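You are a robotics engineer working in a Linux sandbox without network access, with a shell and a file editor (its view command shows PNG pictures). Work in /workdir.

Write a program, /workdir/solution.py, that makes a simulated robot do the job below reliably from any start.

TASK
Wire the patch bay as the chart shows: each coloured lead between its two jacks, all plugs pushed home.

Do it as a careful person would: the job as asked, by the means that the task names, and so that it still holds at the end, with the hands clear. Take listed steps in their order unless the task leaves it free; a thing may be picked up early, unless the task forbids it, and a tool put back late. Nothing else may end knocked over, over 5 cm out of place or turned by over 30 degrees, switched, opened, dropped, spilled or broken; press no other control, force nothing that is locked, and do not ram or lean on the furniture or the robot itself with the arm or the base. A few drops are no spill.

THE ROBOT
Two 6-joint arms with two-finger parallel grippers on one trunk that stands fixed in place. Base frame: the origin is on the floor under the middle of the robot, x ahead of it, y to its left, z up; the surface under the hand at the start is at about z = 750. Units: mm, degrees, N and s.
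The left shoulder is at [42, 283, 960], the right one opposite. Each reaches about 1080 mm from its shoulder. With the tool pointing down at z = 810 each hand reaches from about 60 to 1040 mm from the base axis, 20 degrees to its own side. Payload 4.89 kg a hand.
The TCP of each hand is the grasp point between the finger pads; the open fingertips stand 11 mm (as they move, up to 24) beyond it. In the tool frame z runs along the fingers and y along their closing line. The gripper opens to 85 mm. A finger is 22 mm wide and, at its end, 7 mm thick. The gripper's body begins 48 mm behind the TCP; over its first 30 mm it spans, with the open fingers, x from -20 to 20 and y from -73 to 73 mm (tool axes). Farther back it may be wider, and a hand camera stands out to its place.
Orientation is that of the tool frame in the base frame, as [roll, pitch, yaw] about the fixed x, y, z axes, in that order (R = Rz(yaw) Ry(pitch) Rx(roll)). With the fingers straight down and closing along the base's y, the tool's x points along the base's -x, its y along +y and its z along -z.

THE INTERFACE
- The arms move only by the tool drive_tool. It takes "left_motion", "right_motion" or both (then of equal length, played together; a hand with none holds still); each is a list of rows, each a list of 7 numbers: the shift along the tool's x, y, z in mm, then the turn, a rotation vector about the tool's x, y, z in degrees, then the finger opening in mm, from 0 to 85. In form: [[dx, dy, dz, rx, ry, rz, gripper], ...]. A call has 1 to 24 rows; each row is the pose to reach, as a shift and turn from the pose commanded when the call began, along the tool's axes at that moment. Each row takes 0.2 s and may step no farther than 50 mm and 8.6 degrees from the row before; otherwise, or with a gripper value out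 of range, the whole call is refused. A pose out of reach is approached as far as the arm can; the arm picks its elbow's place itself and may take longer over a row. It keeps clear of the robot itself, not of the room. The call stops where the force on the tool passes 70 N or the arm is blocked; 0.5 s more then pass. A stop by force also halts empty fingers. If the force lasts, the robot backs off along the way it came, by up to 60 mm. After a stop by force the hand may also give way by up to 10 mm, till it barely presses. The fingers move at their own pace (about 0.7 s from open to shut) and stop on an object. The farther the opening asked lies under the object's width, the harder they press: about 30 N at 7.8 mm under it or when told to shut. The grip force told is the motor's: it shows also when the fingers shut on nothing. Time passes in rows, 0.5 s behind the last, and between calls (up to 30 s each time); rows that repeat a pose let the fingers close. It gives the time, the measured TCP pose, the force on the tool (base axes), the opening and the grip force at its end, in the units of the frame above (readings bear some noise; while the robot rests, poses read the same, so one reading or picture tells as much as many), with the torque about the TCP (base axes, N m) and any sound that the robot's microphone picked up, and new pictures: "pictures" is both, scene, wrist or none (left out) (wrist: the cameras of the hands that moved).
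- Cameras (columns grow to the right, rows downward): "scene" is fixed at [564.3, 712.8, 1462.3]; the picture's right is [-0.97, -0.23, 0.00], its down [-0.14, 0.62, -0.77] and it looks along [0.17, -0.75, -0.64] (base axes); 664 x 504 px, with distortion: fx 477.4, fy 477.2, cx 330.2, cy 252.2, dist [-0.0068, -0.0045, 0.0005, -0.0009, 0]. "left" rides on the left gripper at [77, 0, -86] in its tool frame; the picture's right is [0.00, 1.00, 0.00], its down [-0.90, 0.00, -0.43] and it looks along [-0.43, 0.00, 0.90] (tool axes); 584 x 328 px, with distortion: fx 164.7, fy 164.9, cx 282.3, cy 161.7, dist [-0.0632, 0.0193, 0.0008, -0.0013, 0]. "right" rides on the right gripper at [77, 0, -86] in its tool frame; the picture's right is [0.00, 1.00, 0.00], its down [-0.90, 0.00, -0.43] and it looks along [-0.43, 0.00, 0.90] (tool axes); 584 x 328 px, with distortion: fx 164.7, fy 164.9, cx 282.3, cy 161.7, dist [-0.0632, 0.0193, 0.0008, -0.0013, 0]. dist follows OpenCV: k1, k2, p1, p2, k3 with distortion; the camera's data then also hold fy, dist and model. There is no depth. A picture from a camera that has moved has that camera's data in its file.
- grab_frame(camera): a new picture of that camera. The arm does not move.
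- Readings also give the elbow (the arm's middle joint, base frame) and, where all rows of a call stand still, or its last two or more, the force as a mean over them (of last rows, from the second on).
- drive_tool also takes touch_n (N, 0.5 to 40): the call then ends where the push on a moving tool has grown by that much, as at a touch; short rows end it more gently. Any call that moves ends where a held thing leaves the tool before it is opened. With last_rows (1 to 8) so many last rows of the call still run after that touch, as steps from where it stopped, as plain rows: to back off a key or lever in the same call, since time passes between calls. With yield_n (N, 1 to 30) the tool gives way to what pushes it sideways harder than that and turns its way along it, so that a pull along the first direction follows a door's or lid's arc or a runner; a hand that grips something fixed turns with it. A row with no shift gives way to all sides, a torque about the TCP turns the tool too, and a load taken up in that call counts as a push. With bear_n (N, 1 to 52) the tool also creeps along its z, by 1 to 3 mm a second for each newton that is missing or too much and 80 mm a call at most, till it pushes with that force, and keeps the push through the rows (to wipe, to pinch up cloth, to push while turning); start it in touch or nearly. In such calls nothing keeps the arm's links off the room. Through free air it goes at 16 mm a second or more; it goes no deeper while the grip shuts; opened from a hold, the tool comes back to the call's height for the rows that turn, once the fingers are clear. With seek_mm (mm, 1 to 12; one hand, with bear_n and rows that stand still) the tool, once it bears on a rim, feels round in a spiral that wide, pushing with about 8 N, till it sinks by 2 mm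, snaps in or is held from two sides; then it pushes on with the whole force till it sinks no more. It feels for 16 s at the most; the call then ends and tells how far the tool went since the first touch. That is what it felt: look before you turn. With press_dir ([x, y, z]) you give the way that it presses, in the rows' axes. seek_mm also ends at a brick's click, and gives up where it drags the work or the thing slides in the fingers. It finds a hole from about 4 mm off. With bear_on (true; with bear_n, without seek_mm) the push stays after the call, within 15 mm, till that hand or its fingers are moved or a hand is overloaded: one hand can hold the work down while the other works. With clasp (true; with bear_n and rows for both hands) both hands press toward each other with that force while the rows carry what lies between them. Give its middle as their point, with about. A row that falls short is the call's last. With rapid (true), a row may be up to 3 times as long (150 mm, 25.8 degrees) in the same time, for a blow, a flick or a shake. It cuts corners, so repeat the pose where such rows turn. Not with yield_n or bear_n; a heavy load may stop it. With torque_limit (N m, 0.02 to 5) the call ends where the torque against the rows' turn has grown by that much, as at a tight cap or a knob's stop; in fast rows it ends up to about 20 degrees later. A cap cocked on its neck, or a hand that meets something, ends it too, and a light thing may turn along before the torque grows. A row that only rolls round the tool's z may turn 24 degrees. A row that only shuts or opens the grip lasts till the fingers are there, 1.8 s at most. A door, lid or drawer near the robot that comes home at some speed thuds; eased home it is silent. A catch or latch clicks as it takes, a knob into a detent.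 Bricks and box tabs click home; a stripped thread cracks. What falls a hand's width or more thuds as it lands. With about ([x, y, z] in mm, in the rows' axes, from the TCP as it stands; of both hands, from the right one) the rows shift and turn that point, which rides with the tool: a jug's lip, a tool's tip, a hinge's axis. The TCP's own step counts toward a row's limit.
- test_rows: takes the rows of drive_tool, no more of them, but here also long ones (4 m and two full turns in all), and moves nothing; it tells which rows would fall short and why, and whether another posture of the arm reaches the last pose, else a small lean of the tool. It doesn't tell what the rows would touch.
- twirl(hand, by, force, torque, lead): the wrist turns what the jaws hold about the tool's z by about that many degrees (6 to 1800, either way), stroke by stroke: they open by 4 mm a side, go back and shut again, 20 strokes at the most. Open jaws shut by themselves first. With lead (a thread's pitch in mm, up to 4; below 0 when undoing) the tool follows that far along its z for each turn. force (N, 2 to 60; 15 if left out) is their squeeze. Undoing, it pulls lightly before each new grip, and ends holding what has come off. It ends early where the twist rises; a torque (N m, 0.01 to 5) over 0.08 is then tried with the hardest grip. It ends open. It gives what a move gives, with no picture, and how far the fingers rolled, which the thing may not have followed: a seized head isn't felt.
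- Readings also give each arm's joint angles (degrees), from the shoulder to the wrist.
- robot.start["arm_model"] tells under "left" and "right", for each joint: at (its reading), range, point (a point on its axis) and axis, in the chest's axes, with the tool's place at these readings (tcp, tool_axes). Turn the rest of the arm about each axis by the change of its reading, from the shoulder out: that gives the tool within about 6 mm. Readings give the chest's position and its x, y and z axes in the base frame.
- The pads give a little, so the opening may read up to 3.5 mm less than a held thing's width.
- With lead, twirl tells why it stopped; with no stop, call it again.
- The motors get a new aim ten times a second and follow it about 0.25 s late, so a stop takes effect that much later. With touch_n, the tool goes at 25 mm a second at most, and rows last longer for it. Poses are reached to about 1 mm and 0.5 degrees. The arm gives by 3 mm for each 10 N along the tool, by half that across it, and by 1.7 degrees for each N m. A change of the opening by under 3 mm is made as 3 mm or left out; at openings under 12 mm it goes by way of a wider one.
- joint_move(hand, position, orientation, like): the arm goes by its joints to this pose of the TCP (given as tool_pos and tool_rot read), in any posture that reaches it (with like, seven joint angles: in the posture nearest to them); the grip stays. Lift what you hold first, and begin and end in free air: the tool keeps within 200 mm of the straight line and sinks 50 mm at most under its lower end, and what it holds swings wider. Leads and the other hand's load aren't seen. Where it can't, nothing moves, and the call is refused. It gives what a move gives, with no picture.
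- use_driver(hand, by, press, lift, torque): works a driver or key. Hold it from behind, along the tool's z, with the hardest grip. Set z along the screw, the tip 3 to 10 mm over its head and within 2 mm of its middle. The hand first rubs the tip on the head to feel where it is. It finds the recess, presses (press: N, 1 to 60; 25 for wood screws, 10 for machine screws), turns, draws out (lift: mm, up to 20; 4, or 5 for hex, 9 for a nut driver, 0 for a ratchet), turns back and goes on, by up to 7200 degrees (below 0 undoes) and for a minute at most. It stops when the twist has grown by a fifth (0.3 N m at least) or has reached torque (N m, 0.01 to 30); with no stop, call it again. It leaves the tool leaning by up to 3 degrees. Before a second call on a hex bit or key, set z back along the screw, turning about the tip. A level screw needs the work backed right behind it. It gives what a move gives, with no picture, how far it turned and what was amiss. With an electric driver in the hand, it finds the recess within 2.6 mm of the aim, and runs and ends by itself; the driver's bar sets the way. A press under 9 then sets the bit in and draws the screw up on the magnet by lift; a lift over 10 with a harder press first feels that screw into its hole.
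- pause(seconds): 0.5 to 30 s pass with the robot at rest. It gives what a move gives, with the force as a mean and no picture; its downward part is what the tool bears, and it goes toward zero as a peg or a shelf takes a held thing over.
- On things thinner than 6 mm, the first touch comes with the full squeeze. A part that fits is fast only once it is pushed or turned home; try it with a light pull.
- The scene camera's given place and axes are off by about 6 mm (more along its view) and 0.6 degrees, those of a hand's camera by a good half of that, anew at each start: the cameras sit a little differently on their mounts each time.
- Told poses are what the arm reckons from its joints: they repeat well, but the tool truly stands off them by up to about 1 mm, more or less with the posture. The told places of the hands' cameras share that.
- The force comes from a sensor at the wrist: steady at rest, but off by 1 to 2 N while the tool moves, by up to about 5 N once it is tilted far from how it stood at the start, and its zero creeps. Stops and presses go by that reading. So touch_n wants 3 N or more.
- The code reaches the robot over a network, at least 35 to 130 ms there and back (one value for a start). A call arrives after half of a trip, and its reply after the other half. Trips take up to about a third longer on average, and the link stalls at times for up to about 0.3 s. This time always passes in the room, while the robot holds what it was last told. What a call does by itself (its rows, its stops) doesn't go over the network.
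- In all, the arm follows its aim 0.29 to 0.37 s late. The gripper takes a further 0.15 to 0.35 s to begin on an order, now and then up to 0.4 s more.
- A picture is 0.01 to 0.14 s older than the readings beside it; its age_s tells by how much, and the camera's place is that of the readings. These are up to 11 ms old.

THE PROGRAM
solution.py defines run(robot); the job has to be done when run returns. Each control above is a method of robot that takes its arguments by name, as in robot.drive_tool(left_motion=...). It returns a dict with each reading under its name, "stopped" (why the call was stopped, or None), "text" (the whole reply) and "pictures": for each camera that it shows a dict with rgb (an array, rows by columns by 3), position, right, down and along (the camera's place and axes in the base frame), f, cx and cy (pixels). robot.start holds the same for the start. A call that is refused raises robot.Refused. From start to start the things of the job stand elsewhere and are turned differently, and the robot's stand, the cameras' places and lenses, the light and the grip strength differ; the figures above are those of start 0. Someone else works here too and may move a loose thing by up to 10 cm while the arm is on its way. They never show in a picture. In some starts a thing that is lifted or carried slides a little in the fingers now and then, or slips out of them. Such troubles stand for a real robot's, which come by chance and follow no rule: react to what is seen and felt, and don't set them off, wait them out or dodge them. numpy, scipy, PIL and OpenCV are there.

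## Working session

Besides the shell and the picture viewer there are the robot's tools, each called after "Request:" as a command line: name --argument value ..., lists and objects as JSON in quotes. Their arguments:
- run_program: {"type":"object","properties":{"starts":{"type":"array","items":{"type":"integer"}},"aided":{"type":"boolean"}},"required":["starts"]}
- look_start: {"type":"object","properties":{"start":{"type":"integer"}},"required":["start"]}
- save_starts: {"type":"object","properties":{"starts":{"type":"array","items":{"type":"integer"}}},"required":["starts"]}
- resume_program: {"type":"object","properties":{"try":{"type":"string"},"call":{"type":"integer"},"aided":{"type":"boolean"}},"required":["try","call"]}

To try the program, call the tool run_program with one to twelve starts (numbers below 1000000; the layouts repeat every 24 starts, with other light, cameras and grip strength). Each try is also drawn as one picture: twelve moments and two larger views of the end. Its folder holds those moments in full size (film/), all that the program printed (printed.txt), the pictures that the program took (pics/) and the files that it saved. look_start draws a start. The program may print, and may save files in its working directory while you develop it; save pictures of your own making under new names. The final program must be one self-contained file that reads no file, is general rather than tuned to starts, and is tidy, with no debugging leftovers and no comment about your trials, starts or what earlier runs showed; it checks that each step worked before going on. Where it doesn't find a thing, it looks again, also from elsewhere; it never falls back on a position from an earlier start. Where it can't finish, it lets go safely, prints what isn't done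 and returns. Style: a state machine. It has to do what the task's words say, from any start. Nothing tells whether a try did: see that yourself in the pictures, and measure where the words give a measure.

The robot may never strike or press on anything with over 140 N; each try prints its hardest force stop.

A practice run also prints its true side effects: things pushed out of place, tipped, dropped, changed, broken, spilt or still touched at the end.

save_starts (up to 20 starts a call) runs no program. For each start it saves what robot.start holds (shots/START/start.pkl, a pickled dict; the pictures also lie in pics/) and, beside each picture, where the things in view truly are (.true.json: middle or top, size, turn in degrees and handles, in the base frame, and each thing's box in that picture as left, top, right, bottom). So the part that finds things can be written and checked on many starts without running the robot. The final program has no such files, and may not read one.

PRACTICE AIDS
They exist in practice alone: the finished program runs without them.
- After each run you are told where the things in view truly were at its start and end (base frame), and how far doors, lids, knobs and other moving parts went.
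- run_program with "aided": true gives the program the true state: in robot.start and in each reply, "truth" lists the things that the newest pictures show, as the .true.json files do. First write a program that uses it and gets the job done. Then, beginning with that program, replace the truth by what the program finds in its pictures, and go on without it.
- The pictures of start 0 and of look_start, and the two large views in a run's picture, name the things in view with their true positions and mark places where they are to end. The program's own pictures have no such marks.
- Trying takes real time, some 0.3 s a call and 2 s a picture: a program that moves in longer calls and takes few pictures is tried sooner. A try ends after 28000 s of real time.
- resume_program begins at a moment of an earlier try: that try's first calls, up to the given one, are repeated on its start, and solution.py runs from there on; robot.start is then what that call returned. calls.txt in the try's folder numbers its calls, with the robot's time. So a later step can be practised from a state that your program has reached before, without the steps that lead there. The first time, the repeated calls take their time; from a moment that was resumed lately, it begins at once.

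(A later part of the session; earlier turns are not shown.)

```bash
cd /workdir && ls && wc -l parts/* && cat parts/a_base.py parts/b_hand.py
```

```text
__pycache__
dev.py
exp.py
kin.py
lib0.py
parts
pics
py
runs
shots
solution.py
start0
tmp
  192 parts/a_base.py
   78 parts/b_hand.py
  138 parts/c_view.py
  216 parts/d_room.py
  206 parts/e_leads.py
  108 parts/f_arm.py
  222 parts/g_space.py
  294 parts/h_plan.py
 1454 total
"""Wire the patch bay as its chart shows."""
import dataclasses
import functools
import itertools

import cv2
import numpy as np
from scipy import ndimage, optimize, sparse
from scipy.sparse import csgraph
from scipy.spatial import ConvexHull, cKDTree
from scipy.spatial.transform import Rotation

# ---------------------------------------------------------------- parts (mm)

UP = np.array([0.0, 0.0, 1.0])
TABLE_Z = 750.0
BAY_HEIGHT, BAY_HALF = 52.0, np.array([178.0, 68.0])
COLUMNS, PITCH, ROW_GAP = 8, 40.0, 64.0
OUT, IN = 0, 1
JACKS = list(itertools.product((OUT, IN), range(COLUMNS)))
BARREL_R, BARREL_HALF, SHAFT, CONE = 7.0, 16.0, 30.0, 12.0
TIP = BARREL_HALF + SHAFT
CORD_R, CORD_LENGTH = 2.5, 260.0
PANEL_Z = TABLE_Z + BAY_HEIGHT
CHART_WIDTH, CHART_LENGTH, CHART_LEAN = 420.0, 300.0, 30.0
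CHART_PITCH, CHART_ROWS = 43.8, (221.0, 152.0)
CAMERA_AT = np.array([77.0, 0.0, -86.0])
CAMERA_TILT = 25.4


class Setback(Exception):
    """A step did not work; the lead is looked at afresh."""


# ------------------------------------------------------------------ geometry

def unit(v):
    v = np.asarray(v, float)
    return v / np.maximum(np.linalg.norm(v, axis=-1, keepdims=True), 1e-12)


def dot(a, b):
    return np.sum(a * b, axis=-1)


def flat(v):
    return np.asarray(v, float) * [1.0, 1.0, 0.0]


def heading(degrees):
    a = np.radians(degrees)
    return np.stack([np.cos(a), np.sin(a), np.zeros_like(a)], -1)


def bearing(v):
    return np.degrees(np.arctan2(v[..., 1], v[..., 0]))


def wrap(degrees, low=-180.0):
    return (degrees - low) % 360.0 + low


def angle_between(a, b):
    return np.degrees(np.arccos(np.clip(dot(unit(a), unit(b)), -1.0, 1.0)))


def spin(vector_degrees):
    return Rotation.from_rotvec(vector_degrees, degrees=True).as_matrix()


def spin_of(matrix):
    return Rotation.from_matrix(matrix).as_rotvec(degrees=True)


def frame(z, x):
    """Axes (as columns) with the given z and an x as near as possible to the given one."""
    z, x = np.broadcast_arrays(unit(z), np.asarray(x, float))
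    x = unit(x - z * dot(x, z)[..., None])
    return np.stack([x, np.cross(z, x), z], -1)


def segment_distance(points, a, b):
    d = b - a
    t = np.clip(dot(points - a, d) / np.maximum(dot(d, d), 1e-9), 0.0, 1.0)
    return np.linalg.norm(points - a - t[..., None] * d, axis=-1)


def turned(R, vectors):
    return np.einsum("...ij,...j->...i", R, vectors)


def ramp(v, low, high):
    return np.clip((v - low) / (high - low), 0.0, 1.0)


class Box:
    def __init__(self, centre, axes, half):
        self.centre, self.axes, self.half = np.asarray(centre, float), axes, np.asarray(half, float)

    def distance(self, points):
        q = np.abs((points - self.centre) @ self.axes) - self.half
        beyond = np.maximum(q, 0.0)
        deepest = np.maximum(np.maximum(q[..., 0], q[..., 1]), q[..., 2])
        return np.sqrt(np.einsum("...i,...i->...", beyond, beyond)) + np.minimum(deepest, 0.0)

    def rim(self, spacing):
        """Points round the edge of the face that the box's third axis points to."""
        corners = self.half * np.array([[-1, -1, 1], [1, -1, 1], [1, 1, 1], [-1, 1, 1], [-1, -1, 1]])
        sides = [np.linspace(a, b, int(np.linalg.norm(b - a) / spacing), endpoint=False)
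                 for a, b in zip(corners, corners[1:])]
        return self.centre + np.concatenate(sides) @ self.axes.T


# ---------------------------------------------------------------- kinematics

class Kinematics:
    """Closed-form kinematics of one arm with its elbow up, from the robot's own arm model."""

    def __init__(self, start, hand):
        model = start["arm_model"][hand]
        chest = np.array(start["chest axes"], float).T
        origin = np.array(start["chest position"], float)
        self.used = [i for i, axis in enumerate(model["axis"]) if np.linalg.norm(axis) > 0.5]
        self.at = np.array(model["at"], float)[self.used]
        self.limits = np.array(model["range"], float)[self.used]
        point = np.array(model["point"], float)[self.used] @ chest.T + origin
        axis = unit(np.array(model["axis"], float)[self.used] @ chest.T)
        tcp = chest @ model["tcp"] + origin
        tool = chest @ np.array(model["tool_axes"], float).T
        self.base = point[0]
        pitch = unit(flat(axis[1]))
        ahead = np.cross(pitch, UP)
        self.upper = np.hypot((point[2] - point[1]) @ ahead, point[2][2] - point[1][2])
        self.fore = np.hypot((point[3] - point[2]) @ ahead, point[3][2] - point[2][2])
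        self.hand_length = abs((tcp - point[4]) @ tool[:, 2])
        wrist = tcp - self.hand_length * tool[:, 2]
        self.offset = (wrist - self.base) @ pitch
        self.wrist_link = np.linalg.norm(wrist - point[4])
        self.link_sign = np.sign(np.cross(tool[:, 2], pitch) @ (wrist - point[4]))
        self.signs = np.sign([axis[0] @ UP, axis[1] @ pitch, axis[2] @ pitch, axis[3] @ pitch,
                              axis[4] @ np.cross(pitch, tool[:, 2]), axis[5] @ tool[:, 2]])
        self.zero = self._angles(tcp, tool)[0]

    def _angles(self, p, R):
        """Geometric joint angles, spare reach and the places of elbow, both wrist knuckles and wrist."""
        z = R[..., 2]
        wrist = p - self.hand_length * z
        w = wrist - self.base
        span = np.maximum(np.hypot(w[..., 0], w[..., 1]), abs(self.offset) + 1.0)
        swing = bearing(w) - np.degrees(np.arcsin(self.offset / span))
        ahead = heading(swing)
        pitch = np.cross(UP, ahead)
        link = unit(np.cross(z, pitch)) * self.link_sign
        knuckle = wrist - self.wrist_link * link
        r, h = dot(knuckle - self.base, ahead), knuckle[..., 2] - self.base[2]
        d = np.hypot(r, h)
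        bend = np.arccos(np.clip((d * d - self.upper ** 2 - self.fore ** 2)
                                 / (2 * self.upper * self.fore), -1.0, 1.0))
        lift = np.arctan2(r, h) - np.arctan2(self.fore * np.sin(bend), self.upper + self.fore * np.cos(bend))
        nod = np.arctan2(dot(link, ahead), link[..., 2]) - lift - bend
        roll = np.degrees(np.arctan2(dot(R[..., 0], np.cross(z, link)), dot(R[..., 0], link)))
        angles = np.stack([swing, np.degrees(lift), np.degrees(bend), np.degrees(nod),
                           angle_between(z, pitch), roll], -1)
        elbow = self.base + self.upper * (np.sin(lift)[..., None] * ahead + np.cos(lift)[..., None] * UP)
        joints = np.stack([elbow, knuckle - self.offset * pitch, knuckle, wrist], -2)
        return angles, self.upper + self.fore - d, joints

    def solve(self, p, R):
        """Joint readings, the room left to the nearest limit (below 0: out of reach) and joint places."""
        angles, spare, joints = self._angles(np.asarray(p, float), R)
        q = wrap(self.at + self.signs * (angles - self.zero), self.limits.mean(1) - 180.0)
        room = np.minimum(q - self.limits[:, 0], self.limits[:, 1] - q).min(-1) - 2.0
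        upright = np.minimum(angles[..., 4], 180.0 - angles[..., 4]) - 18.0
        return q, np.minimum(np.minimum(room, upright), spare - 6.0), joints

    def pose(self, q):
        """TCP and tool axes at the given joint readings."""
        swing, lift, bend, nod, side, roll = np.moveaxis(self.zero + self.signs * (q - self.at), -1, 0)
        ahead = heading(swing)
        pitch = np.cross(UP, ahead)

        def leaning(degrees):
            a = np.radians(degrees)[..., None]
            return np.sin(a) * ahead + np.cos(a) * UP

        s, r = np.radians(side)[..., None], np.radians(roll)[..., None]
        link = leaning(lift + bend + nod)
        z = np.cos(s) * pitch + np.sin(s) * np.cross(pitch, link) * self.link_sign
        p = (self.base + self.upper * leaning(lift) + self.fore * leaning(lift + bend) + self.offset * pitch
             + self.wrist_link * link + self.hand_length * z)
        return p, frame(z, np.cos(r) * link + np.sin(r) * np.cross(z, link))


# ---------------------------------------------------------- shape of the hand

def fingertip_reach(opening):
    """How far the fingertips stand beyond the TCP."""
    return np.sqrt(57.5 ** 2 - (opening / 2 - 5.7) ** 2) - 33.2


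def hand_parts(opening):
    """Convex parts of the hand in tool axes, each as eight corners."""
    h, tip = opening / 2, fingertip_reach(opening)
    crank = np.radians(-7.0 + 52.0 * (1 - opening / 85))
    knee = np.array([30.6 + 31.5 * np.cos(crank), -83.5 + 31.5 * np.sin(crank)])

    def slab(x_low, y_low, z_low, x_high, y_high, z_high):
        return np.array([[sx * x, y, z] for x, ys, z in ((x_low, y_low, z_low), (x_high, y_high, z_high))
                         for sx in (-1, 1) for y in ys])

    finger = [slab(11, (h, h + 8), tip, 11, (h, h + 11), tip - 32),
              slab(11, (h, h + 11), tip - 32, 13.5, (h, h + 31), tip - 47),
              slab(19.5, (h + 1, h + 15), tip - 38, 19.5, (6, 20), -80),
              slab(13.5, (h + 18, h + 32), tip - 47, 12, (knee[0] - 8, knee[0] + 7), knee[1]),
              slab(14, (20, knee[0] + 7), knee[1], 14, (20, 40), -92)]
    palm = [slab(20, (-38, 38), -64, 34, (-38, 38), -82), slab(34, (-38, 38), -82, 38, (-38, 38), -142)]
    return finger + [part * [1, -1, 1] for part in finger] + palm


def camera_body():
    """The hand camera's housing and its stalk, in tool axes."""
    axes = spin([0.0, -CAMERA_TILT, 0.0])
    housing = [CAMERA_AT + axes @ [x, y, z] for z in (3, -28) for x in (-22, 22) for y in (-22, 22)]
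    stalk = [[x + dx, y, z] for x, z in ((80, -112), (36, -135)) for dx in (-10, 10) for y in (-10, 10)]
    return [np.array(housing), np.array(stalk, float)]


class HandShape:
    """Distances to the hand in tool axes. The gap between the fingers counts as part of it."""
    LOW, HIGH, STEP, FAR = np.array([-80.0, -104.0, -190.0]), np.array([150.0, 104.0, 64.0]), 2.0, 36.0

    def __init__(self, opening):
        gap = [[x, y, z] for x in (-11, 11) for y in (-opening / 2, opening / 2) for z in (fingertip_reach(opening), -64)]
        parts = hand_parts(opening) + camera_body()
        self.corners = np.unique(np.concatenate(parts).round(1), axis=0)
        self.field = np.full(self._cell(self.HIGH) + 1, self.FAR, np.float32)
        for part in parts + [np.array(gap, float)]:
            low = np.maximum(self._cell(part.min(0) - self.FAR), 1)
            high = np.minimum(self._cell(part.max(0) + self.FAR), np.array(self.field.shape) - 1)
            x, y, z = (self.LOW[k] + self.STEP * np.arange(low[k], high[k], dtype=np.float32) for k in range(3))
            planes = np.unique(ConvexHull(part).equations.round(4), axis=0)
            faces = functools.reduce(np.maximum, (a * x[:, None, None] + b * y[:, None] + c * z + d for a, b, c, d in planes))
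            beyond = [np.maximum(np.maximum(part[:, k].min() - v, v - part[:, k].max()), 0.0) for k, v in enumerate((x, y, z))]
            bounds = np.sqrt(beyond[0][:, None, None] ** 2 + beyond[1][:, None] ** 2 + beyond[2] ** 2)
            block = self.field[low[0]:high[0], low[1]:high[1], low[2]:high[2]]
            np.minimum(block, np.where(bounds > 0, np.maximum(faces, bounds), faces), out=block)

    def _cell(self, points):
        return np.rint((points - self.LOW) / self.STEP).astype(np.int32)

    def distance(self, points):
        cell = np.clip(self._cell(points), 0, np.array(self.field.shape, np.int32) - 1)
        return self.field[cell[..., 0], cell[..., 1], cell[..., 2]]


hand_shape = functools.lru_cache(maxsize=None)(HandShape)


def arm_links(base, joints, p, R):
    """The arm's links as (one end, other end, radius, number of balls that fill it)."""
    elbow, outer, inner, wrist = np.moveaxis(joints, -2, 0)
    side, z = unit(inner - outer), R[..., 2]
    return [(base + 138 * side, elbow + 138 * side, 60.0, 5), (elbow, elbow + 160 * side, 62.0, 3),
            (elbow, outer, 45.0, 8), (outer - 30 * side, inner, 48.0, 4),
            (inner + 30 * unit(inner - wrist), wrist, 48.0, 4), (wrist - 30 * z, p - 150 * z, 45.0, 4)]


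def link_balls(links):
    centres = [a + (b - a) * t for a, b, _, count in links for t in np.linspace(0, 1, count)]
    return np.stack(centres, -2), np.concatenate([[radius] * count for _, _, radius, count in links])
```

```bash
cd /workdir && cat parts/c_view.py parts/d_room.py
```

```text
# ------------------------------------------------------------------- pictures

MAT_TINT = np.array([0.905, 1.0, 0.81])
HUES = {"red": (3, 9), "orange": (25, 8), "yellow": (47, 10), "green": (135, 22),
        "blue": (218, 20), "purple": (278, 25)}
COLOURS = list(HUES) + ["white"]
CAMERA_AXES = spin([0.0, -CAMERA_TILT, 0.0]) @ np.array([[0, -1.0, 0], [1, 0, 0], [0, 0, 1]])


def mat_pixels(hsv):
    return (hsv[..., 0] > 60) & (hsv[..., 0] < 170) & (hsv[..., 1] > 0.08) & (hsv[..., 1] < 0.4) & (hsv[..., 2] > 0.14)


class Camera:
    """What is learnt of one camera: its colour cast and how it truly sits on its mount."""

    def __init__(self, name, picture):
        self.name = name
        self.mount = np.zeros(6)
        self.gain, self.mat_level, self.mat_share = np.ones(3, np.float32), 0.45, 0.0
        self.balance(picture["rgb"])

    def balance(self, rgb):
        smooth = cv2.blur(rgb.astype(np.float32) / 255, (7, 7))
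        mat = mat_pixels(cv2.cvtColor(smooth, cv2.COLOR_RGB2HSV))
        if mat.mean() > 0.05:
            tint = np.median(smooth[mat] / smooth[mat][:, 1:2], axis=0)
            self.mat_level = float(np.median(smooth[mat][:, 1]))
            if mat.mean() > 0.6 * self.mat_share:
                self.gain, self.mat_share = (MAT_TINT / tint).astype(np.float32), max(mat.mean(), self.mat_share)


class View:
    """One picture, with its geometry and the colours found in it."""

    def __init__(self, camera, picture, opening=None):
        self.camera = camera
        camera.balance(picture["rgb"])
        self.rgb = picture["rgb"].astype(np.float32) / 255 * camera.gain
        self.mat_level = camera.mat_level
        self.grey = self.rgb.mean(-1)
        self.hsv = cv2.cvtColor(cv2.GaussianBlur(self.rgb, (0, 0), 0.6), cv2.COLOR_RGB2HSV)
        self.told_place = np.array(picture["position"], float)
        self.told_axes = frame(picture["along"], picture["right"])
        self.focal = np.array([picture["f"], picture.get("fy", picture["f"])], float)
        self.centre = np.array([picture["cx"], picture["cy"]], float)
        self.dist = np.array(picture.get("dist", np.zeros(5)), float)
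        self.masks, self.layers = {}, {}
        self.on_chart = self.on_bay = np.zeros(self.grey.shape, np.float32)
        self.clear = np.ones(self.grey.shape, np.float32)
        if opening is not None:
            self._blank_fingers(opening)

    def _blank_fingers(self, opening):
        axes, place = CAMERA_AXES @ spin(self.camera.mount[3:]), CAMERA_AT + CAMERA_AXES @ self.camera.mount[:3]
        blocked = np.zeros(self.grey.shape, np.uint8)
        for part in hand_parts(opening):
            local = (part - place) @ axes
            local[:, 2] = np.maximum(local[:, 2], 12.0)
            corners = local[:, :2] / local[:, 2:]
            corners = np.where(np.linalg.norm(corners, axis=1, keepdims=True) < 2, self._pixels(local),
                               self.centre + 0.95 * self.focal * corners)
            cv2.fillConvexPoly(blocked, cv2.convexHull(corners.round().astype(np.int32)), 1)
        dark = cv2.dilate((self.hsv[..., 2] < 0.22).astype(np.uint8), np.ones((3, 3), np.uint8))
        blocked = cv2.erode(blocked, np.ones((5, 5), np.uint8)) | cv2.dilate(blocked, np.ones((9, 9), np.uint8)) & dark
        self.clear[blocked > 0] = 0.0

    def pose(self, mount=None):
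        mount = self.camera.mount if mount is None else mount
        return self.told_place + self.told_axes @ mount[:3], self.told_axes @ spin(mount[3:])

    def _pixels(self, local):
        xy = np.clip(local[..., :2] / np.maximum(local[..., 2:], 1e-3), -2.6, 2.6)
        x, y = xy[..., 0], xy[..., 1]
        k1, k2, p1, p2, k3 = self.dist
        r = x * x + y * y
        scale = np.maximum(1 + r * (k1 + r * (k2 + r * k3)), 0.8)
        bent = np.stack([x * scale + 2 * p1 * x * y + p2 * (r + 2 * x * x),
                         y * scale + p1 * (r + 2 * y * y) + 2 * p2 * x * y], -1)
        return np.where(local[..., 2:] > 1.0, bent * self.focal + self.centre, -1e4)

    def project(self, points, mount=None):
        place, axes = self.pose(mount)
        return self._pixels((np.asarray(points, float) - place) @ axes)

    def cover(self, points, border=2):
        """The pixels that a convex body with these points on it covers."""
        place, axes = self.pose()
        local = (points - place) @ axes
        local = local[np.linalg.norm(local[:, :2], axis=1) < 2.6 * local[:, 2]]
        covered = np.zeros(self.grey.shape, np.uint8)
        if len(local) > 2:
            cv2.fillConvexPoly(covered, cv2.convexHull(self._pixels(local).round().astype(np.int32)), 1)
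        return cv2.dilate(covered, np.ones((2 * border + 1,) * 2, np.uint8)).astype(np.float32)

    def sample(self, points, *images):
        """The images' values where the points show; 0 outside the picture."""
        uv = self.project(points).astype(np.float32)
        shape, count = uv.shape[:-1], uv[..., 0].size
        uv = np.pad(uv.reshape(-1, 2), ((0, -count % 256), (0, 0))).reshape(-1, 256, 2)
        values = [cv2.remap(image, uv, None, cv2.INTER_LINEAR).reshape((-1,) + image.shape[2:])[:count]
                  .reshape(shape + image.shape[2:]) for image in images]
        return values[0] if len(values) == 1 else values

    def mask(self, colour):
        """How well each pixel fits a lead's colour, from 0 to 1."""
        if colour not in self.masks:
            hue, saturation, value = np.moveaxis(self.hsv, -1, 0)
            if colour == "white":
                red, green, blue = np.moveaxis(cv2.GaussianBlur(self.rgb, (0, 0), 0.6), -1, 0)
                level = np.minimum(np.minimum(red, green), blue) / self.mat_level
                above = cv2.morphologyEx(level, cv2.MORPH_TOPHAT, cv2.getStructuringElement(cv2.MORPH_ELLIPSE, (29, 29)))
                greenness = 1 - (red + blue) / np.maximum(2 * green, 0.02)
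                fit = ramp(above, 0.15, 0.55) * ramp(saturation, 0.32, 0.22) * ramp(greenness, 0.125, 0.085)
            else:
                middle, width = HUES[colour]
                chroma = saturation * value / (value + 0.03)
                fit = ramp(np.abs(wrap(hue - middle)), 1.5 * width, width) * ramp(value, 0.05, 0.11)
                fit = fit * (ramp(chroma, 0.26, 0.46) if colour == "green" else ramp(chroma, 0.16, 0.46))
            self.masks[colour] = fit.astype(np.float32)
        return self.masks[colour]

    def layer(self, colour, low=False):
        """A colour's mask and where it can be trusted; `low` is for things on the table, which the bay may hide."""
        if (colour, low) not in self.layers:
            others = np.max([self.mask(other) for other in HUES if other != colour], axis=0)
            solid = cv2.erode(others, np.ones((3, 3), np.uint8))
            known = self.clear * (1 - self.on_chart) * (1 - low * self.on_bay) * ramp(solid, 0.9, 0.6)
            self.layers[colour, low] = np.dstack([cv2.GaussianBlur(self.mask(colour), (0, 0), 0.7), known]).astype(np.float32)
        return self.layers[colour, low]


def plane_grid(centre, axes, half, step):
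    """Points on a plane; the first index runs along axes[:, 0], the second along axes[:, 1]."""
    a, b = (np.arange(-round(h / step), round(h / step) + 1) * step for h in half)
    return centre + a[:, None, None] * axes[:, 0] + b[None, :, None] * axes[:, 1]


# ------------------------------------------------------------- table and bay

class Table:
    """The green top. Its axes point away from the robot and to the left; a wall runs along its right edge."""

    def __init__(self, views):
        step = 5.0
        grid = plane_grid(np.array([600.0, 0.0, TABLE_Z]), np.eye(3), (1100, 1400), step)
        green = np.zeros(grid.shape[:2], bool)
        for view in views:
            hsv = cv2.cvtColor(cv2.blur(view.rgb, (3, 3)), cv2.COLOR_RGB2HSV)
            mat = mat_pixels(hsv) & (hsv[..., 1] > 0.13) & (np.abs(hsv[..., 0] - 95) < 25)
            place = view.pose()[0]
            steep = np.linalg.norm(flat(grid - place), axis=-1) < 2.2 * (place[2] - TABLE_Z)
            green |= ndimage.binary_opening((view.sample(grid, mat * view.clear) > 0.5) & steep, np.ones((5, 5)))
        labels, count = ndimage.label(ndimage.binary_closing(green, np.ones((9, 9))))
        if count == 0:
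            raise Setback("the table is not in view")
        points = grid[labels == 1 + np.argmax(np.bincount(labels.ravel())[1:])]

        def extent(yaw):
            local = points @ frame(UP, heading(yaw))
            return np.percentile(local[:, :2], [0.3, 99.7], axis=0) + [[-4.0], [4.0]]

        def edge_sharpness(yaw):
            local = points @ frame(UP, heading(yaw))
            counts = [np.histogram(local[:, k], np.arange(-2000, 2000, 10.0))[0] for k in (0, 1)]
            return sum(np.sum(np.diff(ndimage.gaussian_filter1d(c.astype(float), 1.5)) ** 2) for c in counts)

        facing = bearing(points.mean(0))
        yaw = max(facing + np.arange(-44, 45, 0.5), key=edge_sharpness)
        self.axes = frame(UP, heading(yaw))
        (self.front, self.right), (self.back, self.left) = extent(yaw)

    def point(self, depth, side, height=0.0):
        return self.axes @ [depth, side, TABLE_Z + height]

    def block(self, depths, sides, heights):
        low, high = (self.point(*corner) for corner in zip(depths, sides, heights))
        return Box((low + high) / 2, self.axes, np.abs((high - low) @ self.axes) / 2)

    def surroundings(self):
        """The top, the wall on the right with the board that hangs on it, and the things kept along the back."""
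        far = 3000.0
        return [self.block((-far, far), (-far, far), (-far, 0.0)),
                self.block((-far, far), (-far, self.right + 12), (-far, far)),
                self.block((self.front - 345, self.front + 345), (-far, self.right + 70), (242.0, far)),
                self.block((self.front + 660, far), (-far, far), (-far, 280.0))]

    def margin(self, points):
        """Distance to the nearest edge, below 0 off the table."""
        depth, side, _ = np.moveaxis(points @ self.axes, -1, 0)
        return np.min([depth - self.front, self.back - depth, side - self.right, self.left - side], axis=0)


def ring_response(image, step):
    """Peaks at bright rings with a dark hole, in a top view with `step` mm a pixel."""
    n = int(12 / step)
    radius = np.hypot(*np.mgrid[-n:n + 1, -n:n + 1]) * step
    level = np.sqrt(np.maximum(image, 0.0))

    def zone(weight):
        return cv2.filter2D(level, -1, (weight / weight.sum()).astype(np.float32))

    hole = zone(ramp(radius, 3.5, 2.0))
    ring = ramp(np.abs(radius - 6.2), 2.4, 1.2)
    around = zone(ramp(np.abs(radius - 11.0), 1.8, 0.8))
    y, x = np.mgrid[-n:n + 1, -n:n + 1]
    halves = [zone(ring * (side >= 0)) for side in (x, -x, y, -y)]
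    return 0.5 * (np.min(halves, axis=0) + zone(ring)) - 0.6 * hole - 0.4 * around


class Bay:
    """The patch bay. Its axes run along the rows to the right, from the IN row to the OUT row, and up."""

    def __init__(self, centre, yaw):
        self.centre, self.yaw = np.array(centre, float), float(yaw)

    @property
    def axes(self):
        return frame(UP, heading(self.yaw))

    def jack(self, jack):
        row, column = jack
        return self.centre + self.axes @ [(column - (COLUMNS - 1) / 2) * PITCH, (0.5 - row) * ROW_GAP, 0.0]

    def jacks(self):
        return np.array([self.jack(j) for j in JACKS])

    def box(self):
        return Box(self.centre - UP * BAY_HEIGHT / 2, self.axes, np.r_[BAY_HALF, BAY_HEIGHT / 2])


def match_pattern(layers, pattern, yaws, edge):
    """Slides a weighted pattern of (layer, cell offset, weight) over top views: (cell, yaw, strength)."""
    n = len(layers[0]) - 2 * edge
    best = (None, 0.0, -np.inf)
    for yaw in yaws:
        total = np.zeros((n, n), np.float32)
        for layer, offset, weight in pattern(yaw):
            i, j = np.round(offset[:2]).astype(int) + edge
            total += weight * layers[layer][i:i + n, j:j + n]
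        i, j = np.unravel_index(np.argmax(total), total.shape)
        if total[i, j] > best[2]:
            best = ((i + edge, j + edge), yaw, float(total[i, j]))
    return best


def search_bay(view, centre, half, yaws, step=2.0):
    """Best match of the jack pattern in one view: (bay, strength)."""
    grid = plane_grid(flat(centre) + UP * PANEL_Z, np.eye(3), (half + 180, half + 180), step)
    grey, clear = view.sample(grid, view.grey, view.clear)
    response = np.clip(ring_response(grey, step), -0.02, 0.1) * (cv2.erode(clear, np.ones((9, 9))) > 0.9)
    cell, yaw, strength = match_pattern(
        [cv2.GaussianBlur(response, (0, 0), 0.8)],
        lambda yaw: [(0, jack / step, 1 / len(JACKS)) for jack in Bay(np.zeros(3), yaw).jacks()], yaws, int(180 / step))
    return Bay(grid[cell], yaw), strength


def sight_jacks(view, bay, reach=5.0, skip=()):
    """The open jacks that show clearly near their expected places: [(view, jack, pixel)]."""
    step, found = 0.5, []
    place = view.pose()[0]
    for jack in JACKS:
        way = bay.jack(jack) - place
        if jack in skip or angle_between(way, -UP) > 58 or np.linalg.norm(way) > 340:
            continue
        grid = plane_grid(bay.jack(jack), bay.axes, (reach + 12, reach + 12), step)
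        grey, clear = view.sample(grid, view.grey, view.clear)
        response = ring_response(grey, step)[24:-24, 24:-24]
        i, j = np.unravel_index(np.argmax(response), response.shape)
        inside = 0 < i < len(response) - 1 and 0 < j < len(response) - 1
        if not inside or response[i, j] < 0.1 or clear[i + 4:i + 45, j + 4:j + 45].min() < 0.9:
            continue
        shift = [0.5 * (a - c) / (a - 2 * b + c - 1e-9) for a, b, c in (response[i - 1:i + 2, j], response[i, j - 1:j + 2])]
        found.append((view, jack, view.project(grid[i + 24, j + 24] + step * bay.axes[:, :2] @ shift)))
    return found


def fit_bay(sightings, bay, camera=None):
    """The bay's pose that explains the sightings; with a camera given, that camera's mount is fitted too."""
    groups = [(view, list(group)) for view, group in itertools.groupby(sightings, key=lambda s: s[0])]
    slack = np.r_[0.8, 0.8, 0.8, 0.15, 0.15, 0.15]

    def misfit(x):
        trial = Bay(bay.centre + x[:3], bay.yaw + x[3])
        parts = [x[:4] / [30.0, 30.0, 0.2, 5.0], x[4:10] / np.r_[3.5, 3.5, 3.5, 0.4, 0.4, 0.4]]
        for k, (view, group) in enumerate(groups):
            own = x[10 + 6 * k:16 + 6 * k]
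            mount = (x[4:10] if view.camera is camera else view.camera.mount) + own * slack
            error = view.project([trial.jack(jack) for _, jack, _ in group], mount) - [pixel for _, _, pixel in group]
            parts += [np.arcsinh(error.ravel() / 0.4), own * 2.0]
        return np.concatenate(parts)

    x = optimize.least_squares(misfit, np.zeros(10 + 6 * len(groups))).x
    if camera is not None:
        camera.mount = x[4:10]
    return Bay(bay.centre + flat(x[:3]), bay.yaw + x[3])


# ---------------------------------------------------------------------- chart

class Chart:
    """The leaning chart. Its axes run to the right, up its face and out of it."""

    def __init__(self, foot, yaw):
        self.foot, self.yaw = np.array(foot, float), float(yaw)
        self.axes = frame(UP, heading(yaw)) @ spin([90.0 - CHART_LEAN, 0.0, 0.0])

    def spot(self, row, column):
        return self.foot + self.axes @ [(column - (COLUMNS - 1) / 2) * CHART_PITCH, CHART_ROWS[row], 0.0]

    def pattern(self):
        """The printed jacks count for a place, the paper between them against it."""
        spots = [(row, self.spot(row, column), 1 / len(JACKS)) for row, column in JACKS]
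        return spots + [(row, self.spot(row, column - 0.5), -1 / len(JACKS))
                        for row in (OUT, IN) for column in range(COLUMNS + 1)]

    def box(self, border=0.0):
        """The board with the stand behind it."""
        return Box(self.foot + self.axes @ [0.0, CHART_LENGTH / 2, -100.0], self.axes,
                   np.array([CHART_WIDTH / 2, CHART_LENGTH / 2, 100.0]) + border)

    def read(self, view):
        """The wiring {colour: its two jacks}, or None if this view does not show it beyond doubt."""
        patch = plane_grid(np.zeros(3), self.axes, (2.0, 2.0), 2.0).reshape(-1, 3)
        wiring = {}
        for row, column in JACKS:
            spot = self.spot(row, column) + patch
            beside = np.concatenate([self.spot(row, column + side) + patch for side in (-0.5, 0.5)])
            if view.sample(np.concatenate([spot, beside]), view.clear).min() < 0.9:
                return None
            fits = {colour: view.sample(spot, view.mask(colour)).mean() for colour in HUES}
            colour = max(fits, key=fits.get)
            if fits[colour] < 0.4:
                shade = view.sample(spot, view.grey).mean() / max(np.median(view.sample(beside, view.grey)), 0.01)
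                colour = "white" if shade > 0.9 else None
            if colour:
                wiring.setdefault(colour, []).append((row, column))
        return wiring if wiring and all(len(jacks) == 2 for jacks in wiring.values()) else None


def ink(view):
    return cv2.GaussianBlur(np.max([view.mask(colour) for colour in HUES], axis=0), (0, 0), 1.6) * view.clear


def search_chart(view, centre, half, yaws, step=3.0):
    """Best match of the printed jack map in one view: (chart, strength)."""
    grid = plane_grid(flat(centre) + UP * TABLE_Z, np.eye(3), (half + 240, half + 240), step)
    image = ink(view)
    layers = [view.sample(grid + UP * Chart(np.zeros(3), 0.0).spot(row, 0)[2], image) for row in (OUT, IN)]
    cell, yaw, strength = match_pattern(
        layers, lambda yaw: [(row, spot / step, weight) for row, spot, weight in Chart(np.zeros(3), yaw).pattern()],
        yaws, int(240 / step))
    return Chart(grid[cell], yaw), strength
```

```bash
cd /workdir && cat parts/e_leads.py parts/f_arm.py
```

```text
# ------------------------------------------------------------ plugs and leads

LYING_Z = TABLE_Z + BARREL_R


def beads(points, radii):
    """Balls that stand for a thin thing: rows of x, y, z and radius."""
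    points = np.reshape(points, (-1, 3))
    return np.c_[points, np.broadcast_to(radii, len(points))]


NO_BEADS = beads(np.zeros((0, 3)), 0.0)


class Plug:
    """The middle of a plug's barrel and the direction of its tip."""

    def __init__(self, centre, axis, score=1.0):
        self.centre, self.axis, self.score = np.array(centre, float), unit(axis), float(score)

    def at(self, along):
        return self.centre + np.multiply.outer(along, self.axis)

    def beads(self):
        return beads(self.at([-25, -19, -11, -4, 4, 11, 22, 32, 42]), [4.5, 5, 7, 7, 7, 7, 3.2, 3.2, 3.2])

    def distance(self, points):
        return segment_distance(points, self.at(-BARREL_HALF - CONE), self.at(TIP))


def seated_plug(bay, jack):
    return Plug(bay.jack(jack) + UP * BARREL_HALF, -UP)


def arch(first, second, doubt=9.0):
    """Where the cord between two standing plugs should run; the beads swell with the doubt about it."""
    t = np.linspace(0, 1, 27)[:, None]
    a, b = first.at(-BARREL_HALF - CONE), second.at(-BARREL_HALF - CONE)
    curves = [(1 - t) ** 3 * a + 3 * t * (1 - t) ** 2 * (a - k * first.axis) + 3 * t * t * (1 - t) * (b - k * second.axis)
              + t ** 3 * b for k in range(40, 200, 8)]
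    curve = min(curves, key=lambda c: abs(np.linalg.norm(np.diff(c, axis=0), axis=1).sum() - CORD_LENGTH))
    run = np.r_[0.0, np.cumsum(np.linalg.norm(np.diff(curve, axis=0), axis=1))]
    even = np.stack([np.interp(t[:, 0] * run[-1], run, curve[:, k]) for k in range(3)], -1)
    return beads(even, CORD_R + doubt * np.sin(np.pi * t[:, 0]) ** 2)


# A plug's outline: along its axis, across it, which end face bulges there, the outward normal, and a weight.
OUTLINE = np.array([(along, side * BARREL_R, 0, 0, side, 1.0) for along in (-13, -6.5, 0, 6.5, 13) for side in (-1, 1)]
                   + [(along, side * 4.5, 0, 0, side, 0.8) for along in (-21, -27) for side in (-1, 1)]
                   + [(BARREL_HALF, side * across, 1, 1, 0, 1.0) for across in (4.2, 5.2) for side in (-1, 1)]
                   + [(-BARREL_HALF, side * 6.3, -1, -1, 0, 0.5) for side in (-1, 1)])


def outline_fit(view, colour, centres, axes, reach, low):
    """How well plugs at these poses explain one view (0 to 1), and how much of their outline it shows."""
    eye = view.pose()[0]
    ray = unit(centres - eye)
    across = unit(np.cross(axes, ray))
    onward = np.cross(ray, across)
    along, side, face, normal_onward, normal_across, weight = OUTLINE.T
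    bulge = np.abs(dot(axes, ray))[:, None] * face * np.sqrt(BARREL_R ** 2 - side ** 2)
    edge = (centres[:, None] + axes[:, None] * along[:, None] + across[:, None] * side[:, None]
            + onward[:, None] * bulge[..., None])
    pixel = np.linalg.norm(centres - eye, axis=1) / view.focal[0]
    step = ((onward[:, None] * normal_onward[:, None] + across[:, None] * normal_across[:, None])
            * np.maximum(reach, 1.7 * pixel)[:, None, None])
    ends = centres[:, None] + axes[:, None] * np.array([[-33.0], [-10.0], [0.0], [10.0], [36.0], [54.0]])
    values = view.sample(np.concatenate([edge - step, edge + step, ends], 1), view.layer(colour, low))
    (inside, outside, ends), n = np.split(values, [len(side), 2 * len(side)], axis=1), weight.sum()
    seen = np.minimum(inside[..., 1], outside[..., 1]) * weight
    cord, body, past = ends[:, 0, 0] * ends[:, 0, 1], ends[:, 1:4], ends[:, 4:, 0] * ends[:, 4:, 1]
    hollow = ((1 - body[..., 0]) * body[..., 1]).mean(1)
    fit = (dot(seen, inside[..., 0] - outside[..., 0]) / n + 0.08 * cord - 0.3 * hollow
           - 0.08 * past @ ([0.0, 2.0] if colour == "white" else [1.0, 1.0]))
    return fit, seen.sum(1) / n


def plug_scores(views, colour, centres, axes, reach=0.0, low=False):
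    fits, seen = np.mean([outline_fit(view, colour, centres, axes, reach, low) for view in views], axis=0)
    return fits / (0.4 + 0.6 * seen)


def refine_plug(views, colour, plug, lying=False, spread=3.0, rounds=11):
    """Moves the plug to where it fits the views best; a lying plug stays flat on the table."""
    chance = np.random.default_rng(0)
    free = np.array([1.0, 1.0, 0.0 if lying else 1.0])
    centre, axis = plug.centre, unit(plug.axis * free)
    if lying:
        centre = flat(centre) + UP * LYING_Z
    for k in range(rounds):
        size = spread * (0.12 / spread) ** (k / (rounds - 1))
        centres = centre + chance.normal(size=(120, 3)) * size * free
        axes = unit(axis + chance.normal(size=(120, 3)) * size / 14 * free)
        best = np.argsort(plug_scores(views, colour, centres, axes, size, lying))[-12:]
        centre, axis = centres[best].mean(0), unit(axes[best].mean(0))
    return Plug(centre, axis, plug_scores(views, colour, centre[None], axis[None], low=lying)[0])


def stoutness(view, colour, spots, low):
    """How far the colour round each spot is as thick as a barrel, and whether the view shows the spot."""
    layer = view.layer(colour, low)
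    inner = cv2.distanceTransform((layer[..., 0] > 0.4).astype(np.uint8), cv2.DIST_L2, 3)
    depth, known = np.moveaxis(view.sample(spots, np.dstack([inner, layer[..., 1]])), -1, 0)
    radius = depth * np.linalg.norm(spots - view.pose()[0], axis=-1) / view.focal[0]
    return ramp(radius, 1.5, 7.0) * known, known


def spread_out(points, merit, spacing, count):
    """Indices of the best points that keep their spacing from one another."""
    left, chosen = np.argsort(-merit), []
    spacing = np.broadcast_to(spacing, len(points))
    while len(left) and len(chosen) < count:
        chosen.append(left[0])
        left = left[np.linalg.norm(points[left] - points[left[0]], axis=1) > spacing[left[0]]]
    return np.array(chosen, int)


def sphere(count):
    height = np.linspace(-1, 1, count)
    return heading(np.arange(count) * 137.508) * np.sqrt(1 - height ** 2)[:, None] + UP * height[:, None]


def find_plugs(views, colour, spots, lying):
    """The plugs of a colour whose barrels lie near some of the spots, the clearest first."""
    stout, known = np.sum([stoutness(view, colour, spots, lying) for view in views], axis=0)
    merit = stout / (0.7 * known + 0.3 * len(views))
    spots, merit = spots[merit > 0.3], merit[merit > 0.3]
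    ways = heading(np.arange(0.0, 360.0, 8.0)) if lying else sphere(260)
    axes, shifts = np.repeat(ways, 3, axis=0), np.tile([-7.0, 0.0, 7.0], len(ways))[:, None]
    guesses = []
    for spot in spots[spread_out(spots, merit, 7.0, 14)]:
        scores = plug_scores(views, colour, spot + axes * shifts, axes, 3.5, lying)
        best = np.argmax(scores)
        guesses.append(Plug(spot + axes[best] * shifts[best], axes[best], scores[best]))
    plugs = []
    for guess in sorted(guesses, key=lambda g: -g.score)[:7]:
        if guess.score > 0.2 and all(np.linalg.norm(guess.centre - plug.centre) > 8 or dot(guess.axis, plug.axis) < 0.8
                                     for plug in plugs):
            plugs.append(refine_plug(views, colour, guess, lying))
    found = []
    for plug in sorted(plugs, key=lambda p: -p.score):
        if plug.score > 0.35 and all(other.distance(plug.centre) > 10 for other in found):
            found.append(plug)
    return found


def settle_plug(views, colour, plug, spread=2.0):
    """Refines a plug on the table, which lies flat unless the views clearly show it raised."""
    lying = refine_plug(views, colour, plug, True, spread)
    if len(views) < 2:
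        return lying
    raised = refine_plug(views, colour, plug, False, spread)
    flat_score = plug_scores(views, colour, lying.centre[None], lying.axis[None])[0]
    lifted = raised.centre[2] > LYING_Z + 1.5 and raised.score > flat_score + 0.05
    return raised if lifted else lying


def trace_lead(views, colour, floor, step):
    """Beads along the lead that lies over the given grid on the table (NaN where none can)."""
    heights = np.arange(753.0, 786.0, 4.0) if len(views) > 1 else np.array([758.0])
    usable = np.isfinite(floor[..., 0])
    usable[usable] = np.max([view.sample(flat(floor[usable]) + UP * 762.0, cv2.dilate(view.mask(colour), np.ones((21, 21))))
                             for view in views], axis=0) > 0.3
    if not usable.any():
        return NO_BEADS
    points = flat(floor[usable])[:, None] + UP * heights[:, None]
    values = np.array([view.sample(points, view.layer(colour, True)) for view in views])
    own, known = (values[..., 0] * values[..., 1]).sum(0), values[..., 1].sum(0)
    fit = own / np.maximum(known, 0.9 * min(2, len(views))) - 0.002 * (heights - heights[0])
    weight = np.exp(25 * (fit - fit.max(1, keepdims=True)))
    filled, height = np.zeros(usable.shape, bool), np.zeros(usable.shape)
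    filled[usable], height[usable] = fit.max(1) > (0.62 if len(views) > 1 else 0.4), weight @ heights / weight.sum(1)
    gap = int(9 / step)
    labels, count = ndimage.label(ndimage.binary_dilation(filled, iterations=gap))
    if count == 0:
        return NO_BEADS
    filled &= labels == np.argmax(np.bincount(labels[filled]))
    radius = ndimage.distance_transform_edt(filled)[filled] * step
    points = flat(floor[filled])
    chosen = spread_out(points, radius + 0.3 * step * ndimage.gaussian_filter(filled * 1.0, 1.5)[filled],
                        np.maximum(radius + 1.0, 6.0), 160)
    return beads(points[chosen] + UP * height[filled][chosen, None], np.clip(radius[chosen] - 1.5, CORD_R, BARREL_R))


class Lead:
    """A lead on the table: beads along its cord, and its plugs as far as they were made out."""

    def __init__(self, cord, plugs=()):
        self.plugs = list(plugs)
        for plug in self.plugs:
            cord = cord[plug.distance(cord[:, :3]) > BARREL_R + 4]
        self.cord = cord
        self.beads = np.concatenate([cord] + [plug.beads() for plug in self.plugs])
        self.middle = self.beads[:, :3].mean(0)


def crossings_over(view, upper, lower, points):
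    """How much of the upper lead, at the given points on it, shows with the lower one on both its sides."""
    ways = heading(np.arange(0.0, 180.0, 12.0))
    near = points[:, None] + plane_grid(np.zeros(3), np.eye(3), (3.0, 3.0), 1.5).reshape(-1, 3)
    own = view.sample(near, view.mask(upper))
    sides = [view.sample(near[..., None, None, :] + sign * ways[:, None] * np.array([[6.0], [9.0], [12.0]]),
                         view.mask(lower)) for sign in (-1, 1)]
    return float(np.sum(own * np.minimum(*sides).max((-1, -2))))


# ----------------------------------------------------------------------- arms

OPEN, NARROW, SHUT = 28.0, 20.0, 0.0


def straight(p0, R0, p1, R1, step=20.0, turn_step=6.0):
    """Poses along a straight line, without the first."""
    turn = spin_of(R0.T @ R1)
    n = int(max(1, np.ceil(np.linalg.norm(p1 - p0) / step), np.ceil(np.linalg.norm(turn) / turn_step)))
    t = np.arange(1, n + 1)[:, None] / n
    return p0 + (p1 - p0) * t, R0 @ spin(turn * t)


class Arm:
    """One arm: its latest readings, its moves and its camera."""

    def __init__(self, robot, name):
        self.robot, self.name = robot, name
        self.kinematics = Kinematics(robot.start, name)
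        self.camera = Camera(name, robot.start["pictures"][name])
        self.sounds = []
        self.read(robot.start)
        self.opening = min(85.0, self.width)
        self.parked = False

    def read(self, reply):
        self.p = np.array(reply[self.name + "_tool_pos"], float)
        self.R = Rotation.from_euler("xyz", reply[self.name + "_tool_rot"], degrees=True).as_matrix()
        self.force = np.array(reply[self.name + "_ft_force"], float)
        self.width = float(reply[self.name + "_gripper_width"])
        self.sounds += [line for line in reply.get("text", "").splitlines() if line.startswith("heard")]
        self.q, _, joints = self.kinematics.solve(self.p, self.R)
        self.links = arm_links(self.kinematics.base, joints, self.p, self.R)
        self.reply = reply  #D

    @property
    def span(self):
        """The opening of the hand's shape to reckon with."""
        return next(width for width in (14.0, NARROW, OPEN, 85.0) if width > min(self.width, 85.0) - 3.0)

    def heard(self, sound):
        return any(sound in line for line in self.sounds)

    def drive(self, rows, **options):
        """Plays the rows; gives the reason if the arm was stopped."""
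        try:
            reply = self.robot.drive_tool(**{self.name + "_motion": rows}, pictures="none", **options)
        except self.robot.Refused as refusal:
            raise Setback(f"a move was refused: {refusal}") from refusal
        self.parked = False
        before = len(self.sounds)  #D
        self.read(reply)
        if len(self.sounds) > before: note("    sound", self.sounds[before:])  #D
        return reply["stopped"]

    def row(self, shift, turn):
        """A row for a shift and a turn given in base axes."""
        return [*map(float, self.R.T @ shift), *map(float, self.R.T @ turn), float(self.opening)]

    def follow(self, places, axes, **options):
        """Goes through the poses; gives the reason if the arm was stopped."""
        poses = list(zip(places, axes))
        while poses:
            poses = list(zip(*straight(self.p, self.R, *poses[0], 45.0, 8.0))) + poses[1:]
            batch, poses = poses[:24], poses[24:]
            stopped = self.drive([self.row(p - self.p, spin_of(R @ self.R.T)) for p, R in batch], **options)
            if stopped:
                return stopped
            if np.linalg.norm(self.p - batch[-1][0]) > 20:
                return "the arm fell short"
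        return None

    def move(self, places, axes, **options):
        stopped = self.follow(places, axes, **options)
        if stopped:
            raise Setback(stopped)

    def line(self, p, R=None, step=15.0, **options):
        self.move(*straight(self.p, self.R, p, self.R if R is None else R, step), **options)

    def creep(self, places, axes, limit):
        """Goes slowly through the poses, and gives up where something resists with the given force."""
        poses = list(zip(places, axes))
        for _ in range(3):
            before = self.force
            stopped = self.follow(*zip(*poses), touch_n=limit)
            if not stopped:
                return
            note("    creep stop", stopped[:90], (self.force - before).round(1), self.p.round())  #D
            if "force" not in stopped:
                break
            nearest = np.argmin([np.linalg.norm(p - self.p) + 2 * np.linalg.norm(spin_of(R @ self.R.T)) for p, R in poses])
            poses = poses[nearest:]
        raise Setback(stopped)

    def settle(self, p, R):
        """Takes out what is left between the measured pose and the wanted one."""
        for _ in range(2):
            if np.linalg.norm(self.p - p) < 0.5 and np.linalg.norm(spin_of(self.R.T @ R)) < 0.5:
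                return
            self.line(p, R)

    def grip(self, opening):
        if opening != self.opening:
            self.opening = opening
            self.drive([self.row(np.zeros(3), np.zeros(3))] * 3)
```

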